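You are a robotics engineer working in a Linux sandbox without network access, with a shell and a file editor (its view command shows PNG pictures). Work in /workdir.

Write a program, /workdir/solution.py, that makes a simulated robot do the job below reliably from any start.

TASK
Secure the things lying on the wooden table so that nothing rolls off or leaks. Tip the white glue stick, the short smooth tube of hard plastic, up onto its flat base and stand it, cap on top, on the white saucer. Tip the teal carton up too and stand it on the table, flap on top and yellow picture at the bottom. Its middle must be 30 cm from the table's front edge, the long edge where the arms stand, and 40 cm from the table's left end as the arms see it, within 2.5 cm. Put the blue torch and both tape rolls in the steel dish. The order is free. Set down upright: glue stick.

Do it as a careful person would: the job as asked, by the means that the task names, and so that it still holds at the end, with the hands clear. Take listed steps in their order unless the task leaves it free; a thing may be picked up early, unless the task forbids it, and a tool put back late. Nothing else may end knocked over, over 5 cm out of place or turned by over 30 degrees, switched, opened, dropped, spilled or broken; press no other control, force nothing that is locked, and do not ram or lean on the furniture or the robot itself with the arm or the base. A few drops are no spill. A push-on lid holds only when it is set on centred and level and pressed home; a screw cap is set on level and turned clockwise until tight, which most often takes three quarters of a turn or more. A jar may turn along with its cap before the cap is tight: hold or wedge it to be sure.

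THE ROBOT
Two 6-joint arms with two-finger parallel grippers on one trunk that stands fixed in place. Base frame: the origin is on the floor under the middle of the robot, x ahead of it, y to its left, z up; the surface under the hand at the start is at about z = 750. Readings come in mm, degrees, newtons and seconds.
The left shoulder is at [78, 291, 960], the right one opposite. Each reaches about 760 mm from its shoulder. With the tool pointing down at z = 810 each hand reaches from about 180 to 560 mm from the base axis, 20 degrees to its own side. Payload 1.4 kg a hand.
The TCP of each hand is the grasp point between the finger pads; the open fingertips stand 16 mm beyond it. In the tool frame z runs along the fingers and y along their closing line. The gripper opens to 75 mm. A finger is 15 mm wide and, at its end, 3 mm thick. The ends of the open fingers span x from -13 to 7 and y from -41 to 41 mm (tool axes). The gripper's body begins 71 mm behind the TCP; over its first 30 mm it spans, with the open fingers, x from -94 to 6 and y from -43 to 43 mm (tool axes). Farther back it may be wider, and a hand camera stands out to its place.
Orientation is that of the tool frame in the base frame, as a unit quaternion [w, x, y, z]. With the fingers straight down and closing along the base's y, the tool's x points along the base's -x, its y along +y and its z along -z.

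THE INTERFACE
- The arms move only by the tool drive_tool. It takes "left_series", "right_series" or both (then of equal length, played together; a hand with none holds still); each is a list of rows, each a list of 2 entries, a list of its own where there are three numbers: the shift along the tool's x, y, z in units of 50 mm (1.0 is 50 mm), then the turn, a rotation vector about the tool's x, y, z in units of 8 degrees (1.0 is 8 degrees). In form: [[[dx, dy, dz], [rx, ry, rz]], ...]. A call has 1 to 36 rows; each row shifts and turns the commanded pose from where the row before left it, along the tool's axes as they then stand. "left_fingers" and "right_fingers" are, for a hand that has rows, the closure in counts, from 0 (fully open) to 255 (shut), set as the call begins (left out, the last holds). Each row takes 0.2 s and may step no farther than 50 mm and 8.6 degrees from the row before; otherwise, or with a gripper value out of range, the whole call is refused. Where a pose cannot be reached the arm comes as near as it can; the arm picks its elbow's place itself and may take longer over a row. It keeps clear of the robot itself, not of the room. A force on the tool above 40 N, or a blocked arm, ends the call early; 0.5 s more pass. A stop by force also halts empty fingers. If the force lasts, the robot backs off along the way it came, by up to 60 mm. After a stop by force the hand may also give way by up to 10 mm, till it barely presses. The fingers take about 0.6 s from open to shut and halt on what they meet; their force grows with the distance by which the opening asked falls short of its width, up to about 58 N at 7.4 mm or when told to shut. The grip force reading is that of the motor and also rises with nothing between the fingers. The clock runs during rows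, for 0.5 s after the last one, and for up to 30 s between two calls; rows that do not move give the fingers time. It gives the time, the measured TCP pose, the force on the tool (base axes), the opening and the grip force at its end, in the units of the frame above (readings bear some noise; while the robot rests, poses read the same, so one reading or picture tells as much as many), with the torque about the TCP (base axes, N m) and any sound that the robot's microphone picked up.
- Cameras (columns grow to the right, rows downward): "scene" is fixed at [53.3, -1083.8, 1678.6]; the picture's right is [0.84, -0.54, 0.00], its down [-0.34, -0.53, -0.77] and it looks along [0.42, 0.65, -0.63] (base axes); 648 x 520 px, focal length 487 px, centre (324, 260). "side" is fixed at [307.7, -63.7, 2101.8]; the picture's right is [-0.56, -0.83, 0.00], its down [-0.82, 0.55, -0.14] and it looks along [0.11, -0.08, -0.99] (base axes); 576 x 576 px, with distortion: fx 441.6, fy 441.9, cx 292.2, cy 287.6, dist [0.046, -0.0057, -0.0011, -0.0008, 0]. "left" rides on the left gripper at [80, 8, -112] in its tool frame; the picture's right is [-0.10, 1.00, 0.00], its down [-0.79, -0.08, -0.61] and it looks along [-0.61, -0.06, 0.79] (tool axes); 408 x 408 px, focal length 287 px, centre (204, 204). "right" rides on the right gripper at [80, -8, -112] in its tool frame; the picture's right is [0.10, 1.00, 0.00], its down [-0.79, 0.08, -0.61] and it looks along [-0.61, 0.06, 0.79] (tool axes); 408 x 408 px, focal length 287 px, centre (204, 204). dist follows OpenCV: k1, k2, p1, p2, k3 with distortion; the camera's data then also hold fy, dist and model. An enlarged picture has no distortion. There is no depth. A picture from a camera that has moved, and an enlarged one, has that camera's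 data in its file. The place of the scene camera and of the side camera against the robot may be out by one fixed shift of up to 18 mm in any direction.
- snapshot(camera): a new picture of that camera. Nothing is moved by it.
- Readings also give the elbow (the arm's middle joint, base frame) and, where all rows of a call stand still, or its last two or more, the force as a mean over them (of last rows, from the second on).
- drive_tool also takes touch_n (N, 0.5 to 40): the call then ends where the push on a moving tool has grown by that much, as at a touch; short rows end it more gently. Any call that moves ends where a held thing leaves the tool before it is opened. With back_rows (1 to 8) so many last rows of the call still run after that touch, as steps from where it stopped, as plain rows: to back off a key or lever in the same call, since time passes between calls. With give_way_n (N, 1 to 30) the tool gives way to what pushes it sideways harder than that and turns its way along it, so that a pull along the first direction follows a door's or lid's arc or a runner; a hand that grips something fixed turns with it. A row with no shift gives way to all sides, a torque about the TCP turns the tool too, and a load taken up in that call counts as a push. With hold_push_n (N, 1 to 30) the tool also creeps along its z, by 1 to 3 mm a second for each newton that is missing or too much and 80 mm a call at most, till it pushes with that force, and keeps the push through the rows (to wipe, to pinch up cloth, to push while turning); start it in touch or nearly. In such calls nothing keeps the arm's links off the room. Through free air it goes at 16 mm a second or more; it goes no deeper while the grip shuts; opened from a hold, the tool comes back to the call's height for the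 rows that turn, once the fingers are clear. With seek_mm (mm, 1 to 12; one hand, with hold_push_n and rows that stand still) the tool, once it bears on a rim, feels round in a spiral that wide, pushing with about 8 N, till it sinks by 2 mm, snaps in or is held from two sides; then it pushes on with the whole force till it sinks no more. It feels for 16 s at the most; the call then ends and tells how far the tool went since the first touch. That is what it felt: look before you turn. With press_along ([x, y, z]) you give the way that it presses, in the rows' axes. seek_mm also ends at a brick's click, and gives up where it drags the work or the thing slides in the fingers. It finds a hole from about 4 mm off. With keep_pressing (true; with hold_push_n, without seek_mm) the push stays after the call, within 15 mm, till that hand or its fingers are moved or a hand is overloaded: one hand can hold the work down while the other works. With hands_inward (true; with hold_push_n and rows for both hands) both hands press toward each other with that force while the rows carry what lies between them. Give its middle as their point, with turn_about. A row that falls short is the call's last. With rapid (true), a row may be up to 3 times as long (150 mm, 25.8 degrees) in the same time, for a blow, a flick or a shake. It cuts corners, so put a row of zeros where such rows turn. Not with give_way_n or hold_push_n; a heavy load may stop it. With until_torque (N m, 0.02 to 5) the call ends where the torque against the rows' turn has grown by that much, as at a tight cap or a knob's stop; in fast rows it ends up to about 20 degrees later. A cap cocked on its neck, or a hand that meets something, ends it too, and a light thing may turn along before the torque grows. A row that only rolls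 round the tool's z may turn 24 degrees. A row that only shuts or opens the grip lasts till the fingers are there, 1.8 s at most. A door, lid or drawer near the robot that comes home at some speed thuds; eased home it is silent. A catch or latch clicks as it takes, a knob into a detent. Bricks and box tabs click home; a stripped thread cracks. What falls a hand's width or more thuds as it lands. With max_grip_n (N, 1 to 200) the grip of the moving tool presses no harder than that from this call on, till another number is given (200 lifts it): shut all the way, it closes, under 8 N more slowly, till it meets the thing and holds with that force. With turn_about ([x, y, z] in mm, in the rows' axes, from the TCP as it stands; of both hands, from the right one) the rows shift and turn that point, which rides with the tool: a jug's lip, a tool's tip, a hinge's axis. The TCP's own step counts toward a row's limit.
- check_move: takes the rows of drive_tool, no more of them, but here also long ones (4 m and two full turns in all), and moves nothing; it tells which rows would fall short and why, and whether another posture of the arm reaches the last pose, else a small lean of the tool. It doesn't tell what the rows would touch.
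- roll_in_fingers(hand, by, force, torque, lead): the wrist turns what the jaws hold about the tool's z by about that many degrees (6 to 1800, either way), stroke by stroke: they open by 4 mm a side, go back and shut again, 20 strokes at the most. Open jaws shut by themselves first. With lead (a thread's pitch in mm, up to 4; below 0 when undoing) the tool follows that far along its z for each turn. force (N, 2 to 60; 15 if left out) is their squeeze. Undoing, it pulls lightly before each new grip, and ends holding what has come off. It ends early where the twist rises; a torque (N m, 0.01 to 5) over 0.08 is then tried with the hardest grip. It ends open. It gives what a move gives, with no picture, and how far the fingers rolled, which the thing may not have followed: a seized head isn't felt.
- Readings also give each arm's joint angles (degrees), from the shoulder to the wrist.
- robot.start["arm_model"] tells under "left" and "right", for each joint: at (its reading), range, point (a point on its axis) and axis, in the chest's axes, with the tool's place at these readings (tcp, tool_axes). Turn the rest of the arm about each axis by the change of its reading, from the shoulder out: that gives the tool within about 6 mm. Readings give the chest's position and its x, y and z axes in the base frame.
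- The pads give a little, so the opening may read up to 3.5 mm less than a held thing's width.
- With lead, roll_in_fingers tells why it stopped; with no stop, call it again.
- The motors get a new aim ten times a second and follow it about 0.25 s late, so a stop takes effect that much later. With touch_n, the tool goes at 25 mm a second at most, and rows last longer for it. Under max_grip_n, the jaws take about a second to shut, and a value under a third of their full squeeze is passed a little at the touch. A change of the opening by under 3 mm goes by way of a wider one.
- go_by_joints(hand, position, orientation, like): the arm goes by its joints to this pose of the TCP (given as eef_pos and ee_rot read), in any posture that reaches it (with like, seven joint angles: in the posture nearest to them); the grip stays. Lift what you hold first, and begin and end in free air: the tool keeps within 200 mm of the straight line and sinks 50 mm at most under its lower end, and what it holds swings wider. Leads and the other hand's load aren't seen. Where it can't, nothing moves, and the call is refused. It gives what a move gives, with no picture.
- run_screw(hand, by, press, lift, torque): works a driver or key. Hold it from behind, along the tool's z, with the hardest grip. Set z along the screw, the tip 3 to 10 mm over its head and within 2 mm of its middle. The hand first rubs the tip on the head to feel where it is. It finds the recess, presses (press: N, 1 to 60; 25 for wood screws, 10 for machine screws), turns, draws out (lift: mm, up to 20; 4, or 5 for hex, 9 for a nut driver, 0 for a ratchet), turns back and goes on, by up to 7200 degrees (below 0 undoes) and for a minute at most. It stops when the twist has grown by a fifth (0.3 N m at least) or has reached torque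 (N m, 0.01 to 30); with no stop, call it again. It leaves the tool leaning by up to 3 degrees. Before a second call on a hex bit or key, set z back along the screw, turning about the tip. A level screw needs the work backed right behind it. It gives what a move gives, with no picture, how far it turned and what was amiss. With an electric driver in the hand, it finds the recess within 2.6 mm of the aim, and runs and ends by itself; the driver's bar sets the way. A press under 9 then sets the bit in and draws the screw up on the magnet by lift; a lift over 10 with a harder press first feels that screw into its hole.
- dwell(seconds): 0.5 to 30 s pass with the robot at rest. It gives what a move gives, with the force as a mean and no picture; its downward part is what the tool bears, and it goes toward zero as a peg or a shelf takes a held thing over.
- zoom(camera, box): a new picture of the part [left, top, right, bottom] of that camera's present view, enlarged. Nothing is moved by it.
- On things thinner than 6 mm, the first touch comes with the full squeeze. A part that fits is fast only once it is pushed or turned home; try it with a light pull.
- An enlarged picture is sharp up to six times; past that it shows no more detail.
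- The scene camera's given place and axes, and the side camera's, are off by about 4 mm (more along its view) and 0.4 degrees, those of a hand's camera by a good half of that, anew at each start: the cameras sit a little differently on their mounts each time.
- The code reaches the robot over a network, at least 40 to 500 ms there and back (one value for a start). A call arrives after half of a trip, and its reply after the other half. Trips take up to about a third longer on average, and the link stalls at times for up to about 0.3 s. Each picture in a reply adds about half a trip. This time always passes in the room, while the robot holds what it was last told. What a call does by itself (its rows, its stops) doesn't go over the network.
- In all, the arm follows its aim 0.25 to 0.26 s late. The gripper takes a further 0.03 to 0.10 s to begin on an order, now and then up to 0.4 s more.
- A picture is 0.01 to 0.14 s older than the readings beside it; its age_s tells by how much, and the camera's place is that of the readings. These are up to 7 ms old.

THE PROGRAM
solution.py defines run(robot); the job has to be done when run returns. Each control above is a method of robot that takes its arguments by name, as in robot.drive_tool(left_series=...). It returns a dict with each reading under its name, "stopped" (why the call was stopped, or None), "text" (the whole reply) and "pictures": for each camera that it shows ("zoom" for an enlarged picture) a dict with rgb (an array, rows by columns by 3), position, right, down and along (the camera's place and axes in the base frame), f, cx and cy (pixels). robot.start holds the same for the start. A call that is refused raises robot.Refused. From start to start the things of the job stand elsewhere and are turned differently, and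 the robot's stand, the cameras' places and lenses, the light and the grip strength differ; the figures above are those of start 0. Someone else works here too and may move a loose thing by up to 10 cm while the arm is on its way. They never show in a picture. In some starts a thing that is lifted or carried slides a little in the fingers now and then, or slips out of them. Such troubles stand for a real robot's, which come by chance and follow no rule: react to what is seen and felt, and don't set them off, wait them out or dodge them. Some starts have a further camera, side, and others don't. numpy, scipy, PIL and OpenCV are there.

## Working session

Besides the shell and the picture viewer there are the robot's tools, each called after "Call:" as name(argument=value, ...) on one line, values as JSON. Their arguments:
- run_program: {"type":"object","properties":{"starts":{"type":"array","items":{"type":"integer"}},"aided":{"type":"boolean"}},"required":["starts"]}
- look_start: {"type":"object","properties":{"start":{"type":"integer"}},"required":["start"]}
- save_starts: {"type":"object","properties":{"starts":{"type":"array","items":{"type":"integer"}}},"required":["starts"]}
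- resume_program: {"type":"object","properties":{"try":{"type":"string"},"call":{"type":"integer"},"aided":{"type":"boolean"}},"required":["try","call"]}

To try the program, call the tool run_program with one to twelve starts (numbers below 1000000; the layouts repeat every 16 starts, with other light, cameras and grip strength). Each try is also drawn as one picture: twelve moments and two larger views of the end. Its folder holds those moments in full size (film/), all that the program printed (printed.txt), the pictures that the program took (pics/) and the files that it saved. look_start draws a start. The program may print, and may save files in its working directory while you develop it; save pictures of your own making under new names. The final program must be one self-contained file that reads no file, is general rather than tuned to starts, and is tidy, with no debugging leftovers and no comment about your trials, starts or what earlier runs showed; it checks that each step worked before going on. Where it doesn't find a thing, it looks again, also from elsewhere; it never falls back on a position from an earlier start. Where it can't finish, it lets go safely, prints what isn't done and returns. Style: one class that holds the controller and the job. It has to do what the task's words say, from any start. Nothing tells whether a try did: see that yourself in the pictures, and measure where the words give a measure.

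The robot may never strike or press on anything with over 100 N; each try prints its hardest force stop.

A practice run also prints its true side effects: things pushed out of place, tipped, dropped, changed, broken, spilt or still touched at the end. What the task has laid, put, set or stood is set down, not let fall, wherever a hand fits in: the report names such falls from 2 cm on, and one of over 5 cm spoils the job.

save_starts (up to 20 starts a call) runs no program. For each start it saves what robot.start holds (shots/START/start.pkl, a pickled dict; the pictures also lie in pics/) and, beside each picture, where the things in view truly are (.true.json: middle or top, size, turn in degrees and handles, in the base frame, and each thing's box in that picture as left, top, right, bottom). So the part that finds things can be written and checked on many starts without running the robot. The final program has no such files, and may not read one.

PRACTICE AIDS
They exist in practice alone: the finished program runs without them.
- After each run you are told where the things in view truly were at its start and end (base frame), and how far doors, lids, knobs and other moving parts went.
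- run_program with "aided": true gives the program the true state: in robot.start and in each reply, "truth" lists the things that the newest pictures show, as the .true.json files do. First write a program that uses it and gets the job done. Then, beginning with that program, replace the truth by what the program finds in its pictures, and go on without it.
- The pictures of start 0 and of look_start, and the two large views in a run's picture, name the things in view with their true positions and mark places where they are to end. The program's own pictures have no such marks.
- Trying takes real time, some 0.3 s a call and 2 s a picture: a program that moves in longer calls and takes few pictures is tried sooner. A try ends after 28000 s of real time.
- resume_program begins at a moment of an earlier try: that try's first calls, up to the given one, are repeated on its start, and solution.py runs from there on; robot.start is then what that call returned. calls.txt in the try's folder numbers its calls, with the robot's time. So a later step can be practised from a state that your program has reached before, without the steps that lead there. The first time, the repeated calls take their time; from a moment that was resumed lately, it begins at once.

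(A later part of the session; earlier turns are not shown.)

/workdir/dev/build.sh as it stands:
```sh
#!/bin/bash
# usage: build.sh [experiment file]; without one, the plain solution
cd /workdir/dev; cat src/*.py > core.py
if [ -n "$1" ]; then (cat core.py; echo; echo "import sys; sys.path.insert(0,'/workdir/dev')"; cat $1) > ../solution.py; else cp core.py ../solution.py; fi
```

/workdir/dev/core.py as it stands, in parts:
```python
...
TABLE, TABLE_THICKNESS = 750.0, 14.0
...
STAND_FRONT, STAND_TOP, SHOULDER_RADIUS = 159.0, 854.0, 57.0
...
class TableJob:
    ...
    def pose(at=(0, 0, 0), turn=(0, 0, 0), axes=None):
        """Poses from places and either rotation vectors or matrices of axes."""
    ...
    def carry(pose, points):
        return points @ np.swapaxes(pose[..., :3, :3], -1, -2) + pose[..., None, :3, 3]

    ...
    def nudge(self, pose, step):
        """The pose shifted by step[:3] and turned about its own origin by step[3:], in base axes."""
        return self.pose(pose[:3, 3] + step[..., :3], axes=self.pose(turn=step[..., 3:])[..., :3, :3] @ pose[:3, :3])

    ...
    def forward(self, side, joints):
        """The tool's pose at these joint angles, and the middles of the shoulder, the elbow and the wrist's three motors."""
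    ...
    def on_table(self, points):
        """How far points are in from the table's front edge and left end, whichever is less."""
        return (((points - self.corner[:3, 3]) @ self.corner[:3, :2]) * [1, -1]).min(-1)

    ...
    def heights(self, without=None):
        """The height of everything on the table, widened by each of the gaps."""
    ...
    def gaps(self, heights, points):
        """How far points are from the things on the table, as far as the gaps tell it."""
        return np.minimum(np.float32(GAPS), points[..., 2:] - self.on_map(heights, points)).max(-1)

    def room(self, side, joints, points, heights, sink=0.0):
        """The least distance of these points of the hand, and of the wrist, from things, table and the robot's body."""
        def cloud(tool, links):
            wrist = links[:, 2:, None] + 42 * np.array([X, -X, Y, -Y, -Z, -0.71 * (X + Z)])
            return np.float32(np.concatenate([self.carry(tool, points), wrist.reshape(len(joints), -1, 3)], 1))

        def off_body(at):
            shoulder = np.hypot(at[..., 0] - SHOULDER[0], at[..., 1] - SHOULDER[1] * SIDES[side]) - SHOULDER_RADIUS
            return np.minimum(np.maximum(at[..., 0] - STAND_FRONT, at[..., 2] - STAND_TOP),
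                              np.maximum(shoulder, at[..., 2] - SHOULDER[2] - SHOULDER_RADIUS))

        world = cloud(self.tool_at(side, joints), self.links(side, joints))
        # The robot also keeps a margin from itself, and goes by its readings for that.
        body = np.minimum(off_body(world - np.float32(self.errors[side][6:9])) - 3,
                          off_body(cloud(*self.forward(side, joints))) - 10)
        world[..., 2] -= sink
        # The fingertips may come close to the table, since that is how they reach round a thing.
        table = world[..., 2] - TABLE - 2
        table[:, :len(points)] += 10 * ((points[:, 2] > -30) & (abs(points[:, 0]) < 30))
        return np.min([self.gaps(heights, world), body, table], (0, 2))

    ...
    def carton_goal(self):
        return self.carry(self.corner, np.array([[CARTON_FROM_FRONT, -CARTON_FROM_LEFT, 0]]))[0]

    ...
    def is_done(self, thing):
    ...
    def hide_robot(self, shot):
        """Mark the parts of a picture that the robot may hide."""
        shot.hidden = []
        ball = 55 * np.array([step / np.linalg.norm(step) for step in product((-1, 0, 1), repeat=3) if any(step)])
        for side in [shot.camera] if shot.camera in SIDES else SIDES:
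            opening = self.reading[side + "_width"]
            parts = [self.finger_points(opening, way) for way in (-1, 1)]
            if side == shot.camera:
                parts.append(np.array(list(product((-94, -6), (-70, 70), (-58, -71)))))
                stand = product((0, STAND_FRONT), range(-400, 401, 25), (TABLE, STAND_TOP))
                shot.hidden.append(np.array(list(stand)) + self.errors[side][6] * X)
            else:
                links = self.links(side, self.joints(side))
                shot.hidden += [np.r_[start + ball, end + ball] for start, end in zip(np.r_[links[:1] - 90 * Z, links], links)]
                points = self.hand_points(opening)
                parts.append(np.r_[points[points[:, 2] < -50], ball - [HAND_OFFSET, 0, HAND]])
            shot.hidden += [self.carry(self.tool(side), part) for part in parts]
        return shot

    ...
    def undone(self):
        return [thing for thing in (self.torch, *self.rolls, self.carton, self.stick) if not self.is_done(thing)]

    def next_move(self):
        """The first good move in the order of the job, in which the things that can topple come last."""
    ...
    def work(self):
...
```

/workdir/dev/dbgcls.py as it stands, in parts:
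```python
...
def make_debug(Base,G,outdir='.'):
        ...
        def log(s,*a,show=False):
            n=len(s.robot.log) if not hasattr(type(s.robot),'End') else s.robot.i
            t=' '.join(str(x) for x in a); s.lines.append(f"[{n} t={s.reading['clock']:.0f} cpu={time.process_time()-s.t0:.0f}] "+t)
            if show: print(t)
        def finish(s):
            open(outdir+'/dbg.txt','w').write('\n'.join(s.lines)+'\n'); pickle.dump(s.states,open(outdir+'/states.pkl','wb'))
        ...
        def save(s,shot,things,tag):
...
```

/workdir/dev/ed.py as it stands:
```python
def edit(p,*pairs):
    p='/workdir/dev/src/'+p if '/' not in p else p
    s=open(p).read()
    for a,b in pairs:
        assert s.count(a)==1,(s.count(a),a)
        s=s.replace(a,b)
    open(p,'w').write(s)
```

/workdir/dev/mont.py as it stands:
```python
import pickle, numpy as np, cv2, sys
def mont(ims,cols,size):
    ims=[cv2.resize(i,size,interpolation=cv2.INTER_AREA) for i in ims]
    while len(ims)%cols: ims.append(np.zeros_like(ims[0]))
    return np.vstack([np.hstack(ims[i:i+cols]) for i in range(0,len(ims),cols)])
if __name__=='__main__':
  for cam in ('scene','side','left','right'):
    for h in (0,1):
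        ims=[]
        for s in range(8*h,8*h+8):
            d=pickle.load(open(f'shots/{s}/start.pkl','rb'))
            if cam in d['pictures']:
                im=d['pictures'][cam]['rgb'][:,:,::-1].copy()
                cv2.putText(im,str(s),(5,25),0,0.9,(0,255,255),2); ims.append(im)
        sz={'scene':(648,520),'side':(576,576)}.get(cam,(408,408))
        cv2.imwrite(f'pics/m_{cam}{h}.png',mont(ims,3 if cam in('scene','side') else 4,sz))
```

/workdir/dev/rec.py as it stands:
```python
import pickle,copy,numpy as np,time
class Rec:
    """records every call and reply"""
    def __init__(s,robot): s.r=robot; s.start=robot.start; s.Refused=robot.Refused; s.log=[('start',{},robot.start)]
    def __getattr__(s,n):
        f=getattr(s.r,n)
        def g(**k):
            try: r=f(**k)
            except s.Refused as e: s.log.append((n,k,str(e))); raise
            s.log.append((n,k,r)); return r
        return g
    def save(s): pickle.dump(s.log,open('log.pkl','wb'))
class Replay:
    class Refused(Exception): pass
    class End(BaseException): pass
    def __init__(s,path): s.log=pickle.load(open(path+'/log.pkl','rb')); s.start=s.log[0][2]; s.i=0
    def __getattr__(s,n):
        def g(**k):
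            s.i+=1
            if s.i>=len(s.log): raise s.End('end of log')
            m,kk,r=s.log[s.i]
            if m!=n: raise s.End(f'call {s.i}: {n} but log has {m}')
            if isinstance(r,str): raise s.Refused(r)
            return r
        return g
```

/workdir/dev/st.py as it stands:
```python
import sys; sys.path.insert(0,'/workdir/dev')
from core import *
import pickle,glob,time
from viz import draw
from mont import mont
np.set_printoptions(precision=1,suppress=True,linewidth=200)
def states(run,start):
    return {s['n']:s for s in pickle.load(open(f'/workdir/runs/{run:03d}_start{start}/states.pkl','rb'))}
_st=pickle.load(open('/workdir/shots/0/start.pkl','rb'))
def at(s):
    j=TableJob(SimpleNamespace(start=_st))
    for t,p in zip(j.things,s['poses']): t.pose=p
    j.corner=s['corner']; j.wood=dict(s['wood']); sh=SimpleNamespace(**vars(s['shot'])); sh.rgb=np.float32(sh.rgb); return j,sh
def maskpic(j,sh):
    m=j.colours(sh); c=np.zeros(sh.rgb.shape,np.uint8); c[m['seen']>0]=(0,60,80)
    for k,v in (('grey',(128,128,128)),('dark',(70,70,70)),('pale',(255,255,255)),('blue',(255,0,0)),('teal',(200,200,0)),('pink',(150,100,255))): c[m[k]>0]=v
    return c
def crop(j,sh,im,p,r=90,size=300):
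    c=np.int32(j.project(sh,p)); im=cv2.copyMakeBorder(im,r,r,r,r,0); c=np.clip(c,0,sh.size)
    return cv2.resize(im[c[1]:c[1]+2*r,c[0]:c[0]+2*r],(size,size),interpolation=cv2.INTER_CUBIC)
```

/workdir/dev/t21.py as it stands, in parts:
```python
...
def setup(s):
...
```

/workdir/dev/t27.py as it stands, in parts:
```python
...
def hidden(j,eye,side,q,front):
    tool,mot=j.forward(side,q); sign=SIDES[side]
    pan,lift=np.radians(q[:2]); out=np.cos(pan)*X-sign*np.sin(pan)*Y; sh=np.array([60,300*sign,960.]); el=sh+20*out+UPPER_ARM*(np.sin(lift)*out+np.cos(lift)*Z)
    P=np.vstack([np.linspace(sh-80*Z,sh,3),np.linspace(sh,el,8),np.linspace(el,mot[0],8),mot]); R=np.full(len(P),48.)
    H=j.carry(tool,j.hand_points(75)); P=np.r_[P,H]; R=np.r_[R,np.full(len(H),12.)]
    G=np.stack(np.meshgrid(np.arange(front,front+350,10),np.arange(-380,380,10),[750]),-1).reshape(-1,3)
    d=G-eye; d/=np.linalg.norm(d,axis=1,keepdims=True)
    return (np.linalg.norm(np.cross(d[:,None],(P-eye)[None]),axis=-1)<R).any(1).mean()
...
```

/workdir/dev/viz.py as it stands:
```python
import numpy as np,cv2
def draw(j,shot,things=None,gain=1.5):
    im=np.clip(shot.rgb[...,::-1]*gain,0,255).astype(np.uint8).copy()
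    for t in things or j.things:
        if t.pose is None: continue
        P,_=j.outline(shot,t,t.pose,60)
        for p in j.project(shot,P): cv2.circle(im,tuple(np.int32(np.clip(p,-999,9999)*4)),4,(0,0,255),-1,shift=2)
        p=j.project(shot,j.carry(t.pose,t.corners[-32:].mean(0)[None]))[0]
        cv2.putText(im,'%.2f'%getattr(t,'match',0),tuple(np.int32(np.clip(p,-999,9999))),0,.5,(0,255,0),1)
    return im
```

```bash
cd /workdir/dev; cat > e.py <<'E'
from ed import edit
edit('60_plan.py',('''        body = np.minimum(off_body(world - np.float32(self.errors[side][6:9])) - 3,
                          off_body(cloud(*self.forward(side, joints))) - 10)
''','''        body = np.minimum(off_body(world) - 6, off_body(cloud(*self.forward(side, joints))) - 10)
'''))
edit('70_job.py',('''                stand = product((0, STAND_FRONT), range(-400, 401, 25), (TABLE, STAND_TOP))
                shot.hidden.append(np.array(list(stand)) + self.errors[side][6] * X)
''','''                shot.hidden.append(np.array(list(product((0, STAND_FRONT), range(-400, 401, 25), (TABLE, STAND_TOP)))))
'''))
E
python3 e.py; cat src/*.py > core.py; cd /workdir; (python3 dev/t21.py 0 1 2 3 4 5 6 7 8 9 10 11 12 13 14 15 > /tmp/a.txt &  python3 dev/t21.py 16 17 18 19 20 21 22 23 24 25 26 27 28 29 30 31 > /tmp/b.txt; wait); cat /tmp/a.txt /tmp/b.txt | cut -c1-260
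```

```text
0: tor:r1.16/43[-4. 14. 23.] tap:r1.44/5[ 29. -24.  19.] tap:r1.18/15[-24. -24.  19.] car:r0.92/0>[410. -40.] car:r1.40/-20 glu:r1.00/-25 12s
1: tor:l1.29/38[ 0. 12. 21.] tap:r1.34/-0[ 29. -24.  19.] tap:r1.27/5[-29. -27.  20.] car:r1.28/-5 glu:l0.90/-0>[300. 110.] glu:l1.36/-30 13s
2: tor:r1.30/38[  4. -12.  21.] tap:r1.43/10[-29.  24.  19.] tap:r1.13/15[24. 27. 19.] car:r1.28/-5 glu:l0.91/-0>[350.  60.] glu:r1.36/-30 13s
3: tor:l1.28/38[  0. -12.  21.] tap:r1.32/20[24. 24. 19.] tap:r1.33/5[-29.  24.  19.] car:l1.22/-25 glu:l1.33/35 7s
4: tor:l1.30/17[ 0. 12. 21.] tap:r1.21/10[-29. -24.  19.] tap:r1.33/10[ 29. -24.  19.] car:l1.15/45 glu:r1.02/-25 6s
5: tor:l1.13/42[-0. 14. 25.] tap:r1.36/20[ 24. -24.  19.] tap:r1.34/5[-29. -24.  19.] car:r0.92/0>[410. -40.] car:r1.40/-20 glu:r1.00/-25 11s
6: tor:l0.77/13>[400. -50.] tor:r1.41/13[  0. -12.  21.] tap:r1.34/-0[-29.  24.  19.] tap:r1.33/-0[24. 24. 19.] car:l1.22/-25 glu:l1.29/40 8s
7: tor:l0.60/32>[ 480. -130.] tor:r1.36/-3[ 0. 12. 21.] tap:r1.34/-0[-29. -24.  19.] tap:r1.32/10[ 29. -24.  19.] car:r0.86/25>[480. -40.] car:l1.40/-20 glu:l1.13/35 9s
8: tor:l0.89/-2>[380. 120.] tor:r1.41/-13[  0. -12.  21.] tap:r1.34/-0[-29.  24.  19.] tap:r1.33/-0[24. 24. 19.] car:r1.28/-5 glu:l0.91/-0>[350.  60.] glu:r1.36/-30 13s
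9: tor:l0.79/2>[370. -80.] tor:r1.42/13[ -4. -12.  21.] tap:r1.43/10[29. 21. 19.] tap:r0.88/15[-29.  24.  26.] car:l1.22/-25 glu:l1.33/35 8s
10: tor:l0.89/-2>[330. 170.] tor:r1.33/33[  0. -12.  21.] tap:r1.34/5[29. 24. 19.] tap:r1.07/-0[-24.  21.  19.] car:r1.28/-5 glu:l0.90/-0>[300. 110.] glu:l1.36/-30 16s
11: tor:l0.45/32>[520. -80.] tor:r1.31/12[-0. 12. 21.] tap:r1.33/10[ 29. -24.  19.] tap:r1.34/5[-29. -24.  19.] car:l1.22/-25 glu:l1.33/35 8s
12: tor:r1.20/37[  0. -12.  21.] tap:r1.34/-0[29. 24. 19.] tap:r1.31/5[-24.  24.  19.] car:r0.92/0>[410. -40.] car:r1.40/-20 glu:r1.00/-25 11s
13: tor:l1.07/37[-0. 12. 21.] tap:r1.34/5[ 29. -24.  19.] tap:r1.33/5[-29. -24.  19.] car:l1.15/45 glu:r1.02/-25 8s
14: tor:l1.24/32[ -4. -12.  21.] tap:r1.42/15[29. 24. 19.] tap:r1.11/15[-24.  27.  19.] car:l1.22/-25 glu:l1.08/40 8s
15: tor:l0.76/2>[470. 310.] tor:l1.16/42[  4. -12.  22.] tap:r1.34/-0[29. 24. 19.] tap:r1.30/-0[-24.  24.  19.] car:l1.15/45 glu:r1.02/-25 9s
16: tor:r1.16/43[-4. 14. 23.] tap:r1.44/5[ 29. -24.  19.] tap:r1.18/15[-24. -24.  19.] car:r0.92/0>[410. -40.] car:r1.40/-20 glu:r1.00/-25 12s
17: tor:l1.29/38[ 0. 12. 21.] tap:r1.34/-0[ 29. -24.  19.] tap:r1.27/5[-29. -27.  20.] car:r1.28/-5 glu:l0.90/-0>[300. 110.] glu:l1.36/-30 13s
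18: tor:r1.30/38[  4. -12.  21.] tap:r1.43/10[-29.  24.  19.] tap:r1.13/15[24. 27. 19.] car:r1.28/-5 glu:l0.91/-0>[350.  60.] glu:r1.36/-30 12s
19: tor:l1.28/38[  0. -12.  21.] tap:r1.32/20[24. 24. 19.] tap:r1.33/5[-29.  24.  19.] car:l1.22/-25 glu:l1.33/35 7s
20: tor:l1.30/17[ 0. 12. 21.] tap:r1.21/10[-29. -24.  19.] tap:r1.33/10[ 29. -24.  19.] car:l1.15/45 glu:r1.02/-25 7s
21: tor:l1.13/42[-0. 14. 25.] tap:r1.36/20[ 24. -24.  19.] tap:r1.34/5[-29. -24.  19.] car:r0.92/0>[410. -40.] car:r1.40/-20 glu:r1.00/-25 11s
22: tor:l0.77/13>[400. -50.] tor:r1.41/13[  0. -12.  21.] tap:r1.34/-0[-29.  24.  19.] tap:r1.33/-0[24. 24. 19.] car:l1.22/-25 glu:l1.29/40 8s
23: tor:l0.60/32>[ 480. -130.] tor:r1.36/-3[ 0. 12. 21.] tap:r1.34/-0[-29. -24.  19.] tap:r1.32/10[ 29. -24.  19.] car:r0.86/25>[480. -40.] car:l1.40/-20 glu:l1.13/35 9s
24: tor:l0.89/-2>[380. 120.] tor:r1.41/-13[  0. -12.  21.] tap:r1.34/-0[-29.  24.  19.] tap:r1.33/-0[24. 24. 19.] car:r1.28/-5 glu:l0.91/-0>[350.  60.] glu:r1.36/-30 13s
25: tor:l0.79/2>[370. -80.] tor:r1.42/13[ -4. -12.  21.] tap:r1.43/10[29. 21. 19.] tap:r0.88/15[-29.  24.  26.] car:l1.22/-25 glu:l1.33/35 8s
26: tor:l0.89/-2>[330. 170.] tor:r1.33/33[  0. -12.  21.] tap:r1.34/5[29. 24. 19.] tap:r1.07/-0[-24.  21.  19.] car:r1.28/-5 glu:l0.90/-0>[300. 110.] glu:l1.36/-30 14s
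27: tor:l0.45/32>[520. -80.] tor:r1.31/12[-0. 12. 21.] tap:r1.33/10[ 29. -24.  19.] tap:r1.34/5[-29. -24.  19.] car:l1.22/-25 glu:l1.33/35 8s
28: tor:r1.20/37[  0. -12.  21.] tap:r1.34/-0[29. 24. 19.] tap:r1.31/5[-24.  24.  19.] car:r0.92/0>[410. -40.] car:r1.40/-20 glu:r1.00/-25 11s
29: tor:l1.06/37[ 0. 12. 22.] tap:r1.34/5[ 29. -24.  19.] tap:r1.33/5[-29. -24.  19.] car:l1.15/45 glu:r1.02/-25 7s
30: tor:l1.24/32[ -4. -12.  21.] tap:r1.42/15[29. 24. 19.] tap:r1.11/15[-24.  27.  19.] car:l1.22/-25 glu:l1.08/40 7s
31: tor:l0.76/2>[470. 310.] tor:l1.16/42[  4. -12.  22.] tap:r1.34/-0[29. 24. 19.] tap:r1.30/-0[-24.  24.  19.] car:l1.15/45 glu:r1.02/-25 9s
```

```bash
cd /workdir; cat > dev/t46.py <<'E'
import sys; sys.path.insert(0,'dev')
from t21 import *
J=[setup(s) for s in range(16)]
rel={k:np.array([(t.pose[:2,3]-j.corner[:2,3]) for j in J for t in f(j)]) for k,f in dict(dish=lambda j:[j.dish],saucer=lambda j:[j.saucer],torch=lambda j:[j.torch],roll=lambda j:j.rolls,stick=lambda j:[j.stick],carton=lambda j:[j.carton]).items()}
if sys.argv[1]=='0':
    for k,v in rel.items(): print(k,v.min(0),v.max(0))
    print({tuple(j.corner[:2,3]) for j in J})
for seed in range(int(sys.argv[1]),int(sys.argv[2])):
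    rng=np.random.default_rng(seed); j=setup(int(rng.integers(16))); c=j.corner[:2,3]
    for t,k in ((j.dish,'dish'),(j.saucer,'saucer'),(j.torch,'torch'),(j.rolls[0],'roll'),(j.rolls[1],'roll')): t.pose=None
    for t,k in ((j.dish,'dish'),(j.saucer,'saucer'),(j.torch,'torch'),(j.rolls[0],'roll'),(j.rolls[1],'roll')):
        H=j.heights()
        while 1:
            p=j.pose([*(c+rng.uniform(rel[k].min(0)-15,rel[k].max(0)+15)),750],rng.uniform(0,360)*Z)@t.rests[0]
            sk=j.carry(p,np.r_[t.skin,t.corners]); sk[:,2]=750
            if j.gaps(H,sk).min()>=8 and j.on_table(p[:3,3])>12 and j.on_table(sk).min()>-5 and np.linalg.norm((sk-j.carton_goal())[:,:2],axis=1).min()>45: break
        t.pose=p
    out=f'{seed}:'; n=0; bad=False
    while j.undone() and n<14:
        m=j.next_move(); n+=1
        if m is None: break
        out+=f' {m.thing.name[:3]}:{m.side[0]}{m.value:.2f}'+('' if m.final else '>')
        m.thing.pose=m.goal; m.thing.stopovers+=not m.final
    print(out,'LEFT '+str([(t.name,t.pose[:2,3]) for t in j.undone()])+str(c) if j.undone() else '',flush=True)
E
(python3 dev/t46.py 0 35 > /tmp/a.txt &  python3 dev/t46.py 35 70 > /tmp/b.txt; wait); cat /tmp/a.txt /tmp/b.txt | cut -c1-260
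```

```text
dish [  80. -676.] [ 192. -516.]
saucer [ 263. -249.] [ 332. -122.]
torch [  52. -146.] [231. -41.]
roll [  13. -594.] [  96. -278.]
stick [  59. -232.] [  60. -232.]
carton [ 150. -349.] [ 150. -349.]
{(np.float64(350.0), np.float64(350.0)), (np.float64(250.0), np.float64(350.0)), (np.float64(300.0), np.float64(400.0)), (np.float64(200.0), np.float64(350.0)), (np.float64(250.0), np.float64(400.0)), (np.float64(250.0), np.float64(300.0))}
0: tor:l0.79> tor:r1.41 tap:r1.34 tap:r1.33 car:l1.15 glu:l0.91> glu:l1.33 
1: tor:r1.15 tap:r1.34 tap:r1.30 car:r0.86> car:l1.40 glu:l1.29 
2: tor:l1.08 tap:r1.22 tap:r1.32 car:l1.15 glu:l0.91> glu:l1.33 
3: tor:l0.84> tor:r1.30 tap:r1.34 tap:r1.33 car:l0.92> car:l1.40 glu:r1.00 
4: tor:l0.95 tap:l1.01 tap:r1.32 car:l1.22 glu:l1.25 
5: tor:r1.16 tap:r1.44 tap:r1.18 car:r1.28 glu:l0.90> glu:l1.36 
6: tap:r1.44 tap:r1.44 car:r0.86> car:l1.40 glu:l0.90> glu:l1.36 tor:l-0.06> tor:r0.48 
7: tor:l1.16 tap:r1.42 tap:r0.63 car:l1.07 glu:r0.82 
8: tor:l0.79> tor:r1.42 tap:r1.34 tap:r1.32 car:l1.22 glu:l1.05 
9: tor:l1.26 tap:l0.69> tap:r1.43 tap:r0.83 car:l1.22 glu:l1.33 
10: tor:l1.23 tap:r1.36 tap:r0.71 car:l0.92> car:l1.40 glu:r1.00 
11: tor:r1.29 tap:r1.34 tap:r1.20 car:r1.28 glu:l0.91> glu:r1.36 
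12: tor:l0.78> tor:r1.43 tap:r1.32 tap:r1.34 car:l1.22 glu:l1.33 
13: tor:l1.20 tap:r1.33 tap:r1.32 car:l1.22 glu:l1.33 
14: tor:l0.90> tor:r1.36 tap:r1.34 tap:r1.32 car:r1.28 glu:l0.91> glu:r1.36 
15: tor:l0.76> tor:r1.41 tap:r1.32 tap:r1.33 car:l1.22 glu:l1.33 
16: tor:l0.91> tor:r1.41 tap:r1.36 tap:r1.21 car:r1.28 glu:l0.91> glu:r1.36 
17: tor:l1.26 tap:r1.44 tap:r1.10 car:l1.22 glu:l1.33 
18: tor:l0.75> tor:r1.42 tap:r1.34 tap:r1.33 car:l1.22 glu:l1.33 
19: tor:l0.74> tor:r1.41 tap:r1.34 tap:r1.33 car:l1.22 glu:l1.33 
20: tor:l0.73> tor:r1.41 tap:r1.34 tap:r1.33 car:l1.22 glu:l1.33 
21: tor:l0.76> tor:r1.33 tap:r1.43 tap:r1.18 car:l1.15 glu:l0.91> glu:l1.33 
22: tor:l0.82> tor:r1.33 tap:r1.34 tap:r1.32 car:r0.92> car:r1.40 glu:r1.00 
23: tor:l0.85> tor:r1.30 tap:r1.44 tap:r1.07 car:r0.92> car:r1.40 glu:r1.00 
24: tor:l0.79 tap:r1.34 tap:r1.24 car:l1.22 glu:l1.33 
25: tor:r1.26 tap:r1.34 tap:r1.33 car:r1.28 glu:l0.91> glu:r1.36 
26: tor:r0.86 tap:r1.34 tap:r1.32 car:l1.15 glu:r1.00 
27: tor:l0.78> tor:r1.40 tap:r1.42 tap:r1.34 car:r0.92> car:r1.40 glu:r0.98 
28: tor:l0.83> tor:r1.29 tap:r1.44 tap:r1.02 car:r1.28 glu:l0.90> glu:l1.36 
29: tor:l1.20 tap:r1.33 tap:r1.33 car:l1.09 glu:l1.33 
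30: tor:l0.89> tor:r1.33 tap:r1.34 tap:r1.32 car:r1.28 glu:l0.90> glu:l1.36 
31: tor:r1.29 tap:r1.34 tap:r1.20 car:r1.28 glu:l0.91> glu:r1.36 
32: tor:l0.70> tor:l1.12 tap:r1.34 tap:r1.33 car:l1.22 glu:l1.29 
33: tor:r1.16 tap:r1.39 tap:r1.32 car:l1.22 glu:l1.33 
34: tor:l0.86> tor:r1.33 tap:r1.34 tap:r1.23 car:r1.28 glu:l0.90> glu:l1.36 
35: tor:l1.30 tap:r1.34 tap:r0.68> tap:r1.31 car:r1.28 glu:l0.90> glu:l1.36 
36: tor:l1.29 tap:r1.44 tap:r0.79 car:l1.22 glu:l1.29 
37: tor:l0.87> tor:r1.31 tap:r1.39 tap:r1.33 car:r1.28 glu:l0.91> glu:r1.36 
38: tor:l0.57> tor:r1.21 tap:r1.43 tap:r1.27 car:l1.22 glu:l0.90> glu:l1.36 
39: tor:l1.08 tap:r1.33 tap:r1.32 car:l1.15 glu:l0.91> glu:l1.33 
40: tor:r1.16 tap:r1.42 tap:r1.06 car:r1.28 glu:l0.91> glu:r1.36 
41: tor:r1.16 tap:r1.38 tap:r0.70 car:r1.28 glu:l0.90> glu:l1.36 
42: tor:l1.29 tap:r1.38 car:r1.28 glu:l0.90> glu:l1.36 tap:r0.50 
43: tor:l0.92> tor:r1.40 tap:r1.34 tap:r1.34 car:r1.28 glu:l0.91> glu:r1.36 
44: tor:l0.84> tor:r1.36 tap:r1.34 tap:r1.32 car:r1.28 glu:l0.90> glu:l1.36 
45: tor:l1.30 tap:r1.22 tap:r1.30 car:l1.22 glu:l1.33 
46: tor:l0.90> tor:r1.36 tap:r1.42 tap:r1.07 car:r1.28 glu:l0.91> glu:r1.36 
47: tor:r0.96 tap:r1.22 tap:r1.19 car:r1.28 glu:l0.90> glu:l1.36 
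48: tor:l0.92> tor:r1.41 tap:r1.34 tap:r1.33 car:r1.28 glu:l0.91> glu:r1.36 
49: tor:l0.80> tor:r1.30 tap:r1.22 tap:r1.33 car:r0.92> car:r1.40 glu:r1.00 
50: tor:l0.85> tor:r1.30 tap:r1.34 tap:r1.32 car:r0.92> car:r1.40 glu:r1.00 
51: tor:l0.70> tor:r1.42 tap:r1.34 tap:r1.32 car:l1.22 glu:l1.05 
52: tor:l0.82 tap:r1.34 tap:r1.33 car:l1.15 glu:l0.91> glu:l1.33 
53: tor:r1.16 tap:r1.42 tap:r0.81 car:r0.92> car:r1.40 glu:r1.00 
54: tor:l0.76> tor:r1.41 tap:r1.34 tap:r1.18 car:l1.15 glu:r1.02 
55: tor:l0.79> tor:r1.43 tap:r1.34 tap:r1.32 car:l1.15 glu:r0.97 
56: tor:l1.39 tap:r1.20 tap:r1.33 car:r0.92> car:r1.40 glu:r1.00 
57: tor:l1.35 tap:r1.34 tap:l0.67> tap:r1.33 car:r1.28 glu:l0.90> glu:l1.36 
58: tor:l0.89> tor:r1.41 tap:r1.34 tap:r1.32 car:r1.28 glu:l0.91> glu:r1.36 
59: tor:l0.84> tor:r1.30 tap:r1.36 tap:r1.33 car:r0.92> car:r1.40 glu:r1.00 
60: tor:r1.24 tap:r1.33 tap:r1.32 car:r1.28 glu:l0.91> glu:r1.36 
61: tap:r1.44 tap:r1.44 car:l1.22 glu:l1.33 tor:l-0.51> tor:r0.49 
62: tap:r1.44 tap:r1.44 car:l0.86> car:l1.40 glu:l0.90> glu:l1.36 tor:l0.17> tor:r0.76 
63: tor:l0.59> tor:r1.21 tap:r1.34 tap:r1.33 car:r0.86> car:l1.40 glu:l1.14 
64: tor:r1.24 tap:r1.44 tap:r1.07 car:r1.28 glu:l0.91> glu:r1.36 
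65: tor:r0.88 tap:r1.37 tap:r1.26 car:r1.28 glu:l0.91> glu:r1.36 
66: tor:l0.79> tor:r1.33 tap:r1.34 tap:r1.32 car:l1.15 glu:l0.91> glu:l1.33 
67: tor:l1.23 tap:r1.22 tap:r1.33 car:r0.92> car:r1.40 glu:r1.00 
68: tor:l0.56> tor:r1.21 tap:r1.44 tap:r1.12 car:r0.86> car:l1.40 glu:l0.90> glu:l1.36 
69: tor:l1.26 tap:r1.34 tap:r1.33 car:l0.92> car:l1.40 glu:r1.00 
```

```bash
cd /workdir/dev; cat > dbgf.py <<'E'
from rec import Rec
from dbgcls import make_debug
def run(robot):
    import traceback
    D=make_debug(TableJob,globals())
    rng=np.random.default_rng(int(abs(robot.start['left_eef_pos'][0])*10))
    class F(D):
        def undone(s): return [t for t in (s.carton,s.stick) if not s.is_done(t)]
        def set_down(s,move,goal,leeway=np.inf):
            t=move.thing
            if move.final and leeway<99 and not getattr(t,'faulted',0):
                t.faulted=1; y=(goal@move.grasp)[:3,1]
                g=s.nudge(goal,np.r_[0,0,1,y*rng.choice([-1,1])*(24 if t is s.stick else 27)])
                s.log('FAULT',t.name,show=True)
                super().set_down(move,g,30); t.pose=goal
            else: super().set_down(move,goal,leeway)
    R=Rec(robot); j=F(R)
    try: j.work()
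    except Exception: print(traceback.format_exc()[-900:])
    finally: R.save(); j.finish()
E
./build.sh dbgf.py; cp core.py core14.py
```

```text
(no output)
```

Call:
run_program(starts=[0,1,3,4], aided=true)

```text
start 0: the program ran to its end; ended at 497 s after 229 calls; force stops 0; side effects: none; picture: runs/014_start0/film.png
truly, at the start (base frame, mm): glue stick middle [313.0, 118.0, 760.0], turned -90.0 degrees; saucer top [577.0, 160.0, 755.0], turned 32.0 degrees; cough syrup carton middle [400.0, 1.0, 771.0], turned 0.0 degrees; table top top [715.0, -250.0, 750.0], turned -90.0 degrees; pocket torch middle [366.0, 213.0, 767.0], turned -145.0 degrees; dressing dish top [368.0, -242.0, 754.0], turned -78.0 degrees; plaster tape roll middle [282.0, -17.0, 762.0], turned -157.0 degrees; plaster tape roll middle [263.0, -93.0, 762.0], turned 74.0 degrees; torch switch middle [364.0, 212.0, 784.0], slid to 0.0 (shut 0.0, open 8.0); steel dressing dish middle [368.0, -242.0, 769.0], turned -78.0 degrees; glue stick cap middle [281.0, 118.0, 760.0], turned -90.0 degrees; carton flap middle [400.0, 73.0, 771.0], turned to -0.0 degrees (shut 0.0, open 88.0); long wrapped bandage middle [566.0, -266.0, 762.0]; saucer middle [577.0, 160.0, 759.0], turned 32.0 degrees
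truly, at the end (base frame, mm): glue stick middle [581.0, 140.0, 771.0], turned 11.0 degrees; saucer top [577.0, 160.0, 755.0], turned 32.0 degrees; cough syrup carton middle [556.0, -54.0, 821.0], turned 19.0 degrees; table top top [715.0, -250.0, 750.0], turned -90.0 degrees; pocket torch middle [419.0, 269.0, 767.0], turned -145.0 degrees; dressing dish top [368.0, -242.0, 754.0], turned -78.0 degrees; plaster tape roll middle [282.0, -17.0, 762.0], turned -157.0 degrees; plaster tape roll middle [263.0, -93.0, 762.0], turned 74.0 degrees
truly, parts that move: torch switch slides from 0 (shut) to 8 (open) mm: 0 at the start, 0 to 0 on the way, 0 at the end; carton flap turns from 0 (shut) to 88 (open) degrees: -0 at the start, -0 to -0 on the way, -0 at the end; clear case lid turns from 0 (shut) to 95 (open) degrees: -0 at the start, -0 to -0 on the way, -0 at the end; red latch turns from 0 (shut) to 70 (open) degrees: 0 at the start, 0 to 0 on the way, 0 at the end; first-aid box lid turns from 0 (shut) to 90 (open) degrees: -0 at the start, -0 to -0 on the way, -0 at the end
corner [251.  347.7 750. ] -0.5 sights 12
carto l goal v1.05 lean 35>55 [539. -55. 821.]
FAULT carton
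carto r stop v0.72 lean 45>45 [498.  16. 771.]
carto l goal v1.40 lean 20>70 [548. -55. 821.]
glue  l stop v0.71 lean 5>5 [349. 107. 760.]
glue  l goal v1.33 lean 35>55 [576. 152. 796.]
FAULT glue stick
overview lost ['glue stick']
All is done.

start 1: the program ran to its end; ended at 481 s after 230 calls; force stops 0; side effects: none; picture: runs/014_start1/film.png
truly, at the start (base frame, mm): glue stick middle [264.0, 118.0, 760.0], turned -90.0 degrees; saucer top [524.0, 133.0, 755.0], turned 153.0 degrees; cough syrup carton middle [350.0, 1.0, 771.0], turned 0.0 degrees; table top top [665.0, -250.0, 750.0], turned -90.0 degrees; pocket torch middle [431.0, 291.0, 767.0], turned -139.0 degrees; dressing dish top [371.0, -201.0, 754.0], turned -51.0 degrees; plaster tape roll middle [238.0, -50.0, 762.0], turned 137.0 degrees; plaster tape roll middle [213.0, -133.0, 762.0], turned -7.0 degrees; carton flap middle [350.0, 73.0, 771.0], turned to -0.0 degrees (shut 0.0, open 88.0); steel dressing dish middle [371.0, -201.0, 769.0], turned -51.0 degrees; glue stick cap middle [232.0, 118.0, 760.0], turned -90.0 degrees; torch switch middle [429.0, 290.0, 784.0], slid to 0.0 (shut 0.0, open 8.0); saucer middle [524.0, 133.0, 759.0], turned 153.0 degrees; long wrapped bandage middle [516.0, -266.0, 762.0]; long gauze roll middle [668.0, 90.0, 763.0]; torn foil wrapper middle [612.0, -319.0, 753.0]
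truly, at the end (base frame, mm): glue stick middle [552.0, 132.0, 772.0], turned 92.0 degrees; saucer top [524.0, 133.0, 755.0], turned 153.0 degrees; cough syrup carton middle [500.0, -46.0, 821.0], turned -130.0 degrees; table top top [665.0, -250.0, 750.0], turned -90.0 degrees; pocket torch middle [431.0, 291.0, 767.0], turned -139.0 degrees; dressing dish top [371.0, -201.0, 754.0], turned -51.0 degrees; plaster tape roll middle [238.0, -50.0, 762.0], turned 137.0 degrees; plaster tape roll middle [213.0, -133.0, 762.0], turned -7.0 degrees
truly, parts that move: carton flap turns from 0 (shut) to 88 (open) degrees: -0 at the start, -0 to -0 on the way, -0 at the end; torch switch slides from 0 (shut) to 8 (open) mm: 0 at the start, 0 to 0 on the way, 0 at the end; red latch turns from 0 (shut) to 70 (open) degrees: 0 at the start, 0 to 0 on the way, 0 at the end; clear case lid turns from 0 (shut) to 95 (open) degrees: -0 at the start, -0 to -0 on the way, -0 at the end; first-aid box lid turns from 0 (shut) to 90 (open) degrees: -0 at the start, -0 to -0 on the way, -0 at the end
corner [186.8 347.8 750. ] 0.19 sights 12
carto r goal v1.28 lean 5>85 [488. -51. 821.]
FAULT carton
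carto r stop v0.85 lean 25>25 [ 498. -101.  771.]
carto r goal v1.40 lean 20>70 [488. -51. 821.]
glue  l stop v0.89 lean 0>0 [318. 108. 760.]
glue  l goal v1.36 lean 30>60 [515. 130. 796.]
FAULT glue stick
overview lost ['glue stick']
All is done.

start 3: the program ran to its end; ended at 446 s after 211 calls; force stops 0; side effects: none; picture: runs/014_start3/film.png
truly, at the start (base frame, mm): glue stick middle [364.0, 168.0, 760.0], turned -90.0 degrees; saucer top [587.0, 167.0, 755.0], turned 11.0 degrees; cough syrup carton middle [450.0, 51.0, 771.0], turned 0.0 degrees; table top top [765.0, -200.0, 750.0], turned -90.0 degrees; pocket torch middle [486.0, 326.0, 767.0], turned 107.0 degrees; dressing dish top [380.0, -200.0, 754.0], turned -93.0 degrees; plaster tape roll middle [391.0, 107.0, 762.0], turned -89.0 degrees; plaster tape roll middle [321.0, -36.0, 762.0], turned -115.0 degrees; glue stick cap middle [332.0, 168.0, 760.0], turned -90.0 degrees; carton flap middle [450.0, 123.0, 771.0], turned to -0.0 degrees (shut 0.0, open 88.0); torch switch middle [486.0, 328.0, 784.0], slid to 0.0 (shut 0.0, open 8.0); steel dressing dish middle [380.0, -200.0, 769.0], turned -93.0 degrees; saucer middle [587.0, 167.0, 759.0], turned 11.0 degrees; long wrapped bandage middle [616.0, -216.0, 762.0]
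truly, at the end (base frame, mm): glue stick middle [604.0, 151.0, 771.0], turned 8.0 degrees; saucer top [587.0, 167.0, 755.0], turned 11.0 degrees; cough syrup carton middle [599.0, -1.0, 821.0], turned -140.0 degrees; table top top [765.0, -200.0, 750.0], turned -90.0 degrees; pocket torch middle [486.0, 326.0, 767.0], turned 107.0 degrees; dressing dish top [380.0, -200.0, 754.0], turned -93.0 degrees; plaster tape roll middle [388.0, 109.0, 762.0], turned -80.0 degrees; plaster tape roll middle [321.0, -36.0, 762.0], turned -115.0 degrees
truly, parts that move: carton flap turns from 0 (shut) to 88 (open) degrees: -0 at the start, -0 to -0 on the way, 0 at the end; torch switch slides from 0 (shut) to 8 (open) mm: 0 at the start, 0 to 0 on the way, 0 at the end; red latch turns from 0 (shut) to 70 (open) degrees: 0 at the start, 0 to 0 on the way, 0 at the end; clear case lid turns from 0 (shut) to 95 (open) degrees: -0 at the start, -0 to -0 on the way, -0 at the end; first-aid box lid turns from 0 (shut) to 90 (open) degrees: -0 at the start, -0 to -0 on the way, -0 at the end
corner [291.8 402.4 750. ] -0.21 sights 12
carto l stop v0.92 lean 0>0 [420.  12. 771.]
carto l goal v1.40 lean 20>70 [590.   1. 821.]
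FAULT carton
Trouble: the carton doesn't come to rest where it should.
carto l goal v1.28 lean 5>85 [590.   1. 821.]
glue  l goal v1.13 lean 35>55 [590. 171. 796.]
FAULT glue stick
All is done.

start 4: the program ran to its end; ended at 408 s after 165 calls; force stops 0; side effects: none; picture: runs/014_start4/film.png
truly, at the start (base frame, mm): glue stick middle [314.0, 168.0, 760.0], turned -90.0 degrees; saucer top [533.0, 203.0, 755.0], turned 8.0 degrees; cough syrup carton middle [400.0, 51.0, 771.0], turned 0.0 degrees; table top top [715.0, -200.0, 750.0], turned -90.0 degrees; pocket torch middle [398.0, 359.0, 767.0], turned -27.0 degrees; dressing dish top [411.0, -116.0, 754.0], turned -9.0 degrees; plaster tape roll middle [327.0, 122.0, 762.0], turned 4.0 degrees; plaster tape roll middle [296.0, -14.0, 762.0], turned 3.0 degrees; steel dressing dish middle [411.0, -116.0, 769.0], turned -9.0 degrees; carton flap middle [400.0, 123.0, 771.0], turned to -0.0 degrees (shut 0.0, open 88.0); glue stick cap middle [282.0, 168.0, 760.0], turned -90.0 degrees; torch switch middle [400.0, 358.0, 784.0], slid to 0.0 (shut 0.0, open 8.0); saucer middle [533.0, 203.0, 759.0], turned 8.0 degrees; long wrapped bandage middle [566.0, -216.0, 762.0]
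truly, at the end (base frame, mm): glue stick middle [520.0, 202.0, 769.0], turned 139.0 degrees; saucer top [533.0, 203.0, 755.0], turned 8.0 degrees; cough syrup carton middle [550.0, 8.0, 821.0], turned -120.0 degrees; table top top [715.0, -200.0, 750.0], turned -90.0 degrees; pocket torch middle [398.0, 359.0, 767.0], turned -27.0 degrees; dressing dish top [408.0, -116.0, 754.0], turned -9.0 degrees; plaster tape roll middle [327.0, 122.0, 762.0], turned 4.0 degrees; plaster tape roll middle [296.0, -14.0, 762.0], turned 3.0 degrees
truly, parts that move: carton flap turns from 0 (shut) to 88 (open) degrees: -0 at the start, -0 to -0 on the way, -0 at the end; torch switch slides from 0 (shut) to 8 (open) mm: 0 at the start, 0 to 0 on the way, 0 at the end; clear case lid turns from 0 (shut) to 95 (open) degrees: -0 at the start, -0 to -0 on the way, -0 at the end; red latch turns from 0 (shut) to 70 (open) degrees: 0 at the start, 0 to 0 on the way, 0 at the end; first-aid box lid turns from 0 (shut) to 90 (open) degrees: -0 at the start, -0 to -0 on the way, -0 at the end
corner [241.2 395.6 750. ] 0.26 sights 12
carto l goal v1.26 lean 30>60 [543.  -3. 821.]
FAULT carton
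carto r goal v0.71 lean 35>55 [539.   5. 821.]
glue  r goal v0.93 lean 25>65 [529. 201. 796.]
FAULT glue stick
All is done.
```

```bash
cd /workdir/dev; for s in 0 1 3 4; do tail -14 /workdir/runs/014_start$s/dbg.txt | grep -E "glue|saucer|lost" | cut -c1-150; echo; done; cat > t47.py <<'E'
from st import *
ims=[]
for s in (0,1,3,4):
    S=states(14,s); ns=[n for n,v in S.items() if v['tag']=='overview']; n0=ns[-1]
    for n in [n0]+[n for n in S if n>n0][:3]:
        j,sh=at(S[n]); ims.append(crop(j,sh,np.uint8(sh.rgb[...,::-1]),j.saucer.pose[:3,3]+20*Z,110 if sh.camera=='scene' else 170,400))
cv2.imwrite('/workdir/pics/t.png',mont(ims,4,(400,400)))
E
python3 t47.py
```

```text
[224 t=468 cpu=72]   confirm scene saucer [576.  152.5 750. ] d [0.1 0.1] 0.0 1.0
[224 t=468 cpu=73]   confirm scene glue stick [573.1 151.4 795.8] d [-2.8 -1.1] 0.0 0.39
[224 t=468 cpu=78]   search scene glue stick [ 417.7 -208.4  760. ] 0.31
[224 t=468 cpu=78] overview lost ['glue stick']
[227 t=484 cpu=79]   confirm left glue stick [564.8 159.7 795.8] d [-11.1   7.2] 0.0 0.53
[227 t=484 cpu=81]   search left glue stick [534.4 117.3 795.8] 0.27

[225 t=453 cpu=71]   confirm scene saucer [514.8 129.9 750. ] d [0.2 0.1] 0.0 0.83
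[225 t=453 cpu=72]   confirm scene glue stick [523.5 122.5 795.8] d [ 8.6 -7.5] 0.0 0.44
[225 t=453 cpu=76]   search scene glue stick [641.2  92.4 760. ] 0.27
[225 t=453 cpu=77] overview lost ['glue stick']
[228 t=469 cpu=77]   confirm left glue stick [517.2 131.8 795.8] d [2.4 1.8] 0.0 0.64
[228 t=469 cpu=80]   search left glue stick [518.7 131.8 795.8] 0.26

[212 t=443 cpu=59]   confirm scene saucer [580.8 170.5 750. ] d [-0. -0.] 0.0 0.93
[212 t=443 cpu=60]   confirm scene glue stick [598.7 174.7 795.8] d [8.9 4.2] 0.0 0.64
[212 t=443 cpu=64]   search scene glue stick [633.2 164.7 795.8] 0.32
[212 t=443 cpu=64] overview lost []

[166 t=404 cpu=61]   confirm scene saucer [528.5 202.  750. ] d [0.  0.5] 0.0 0.99
[166 t=404 cpu=62]   confirm scene glue stick [517.6 201.4 795.8] d [-10.9  -0.2] -0.0 0.76
[166 t=404 cpu=62] overview lost []
```

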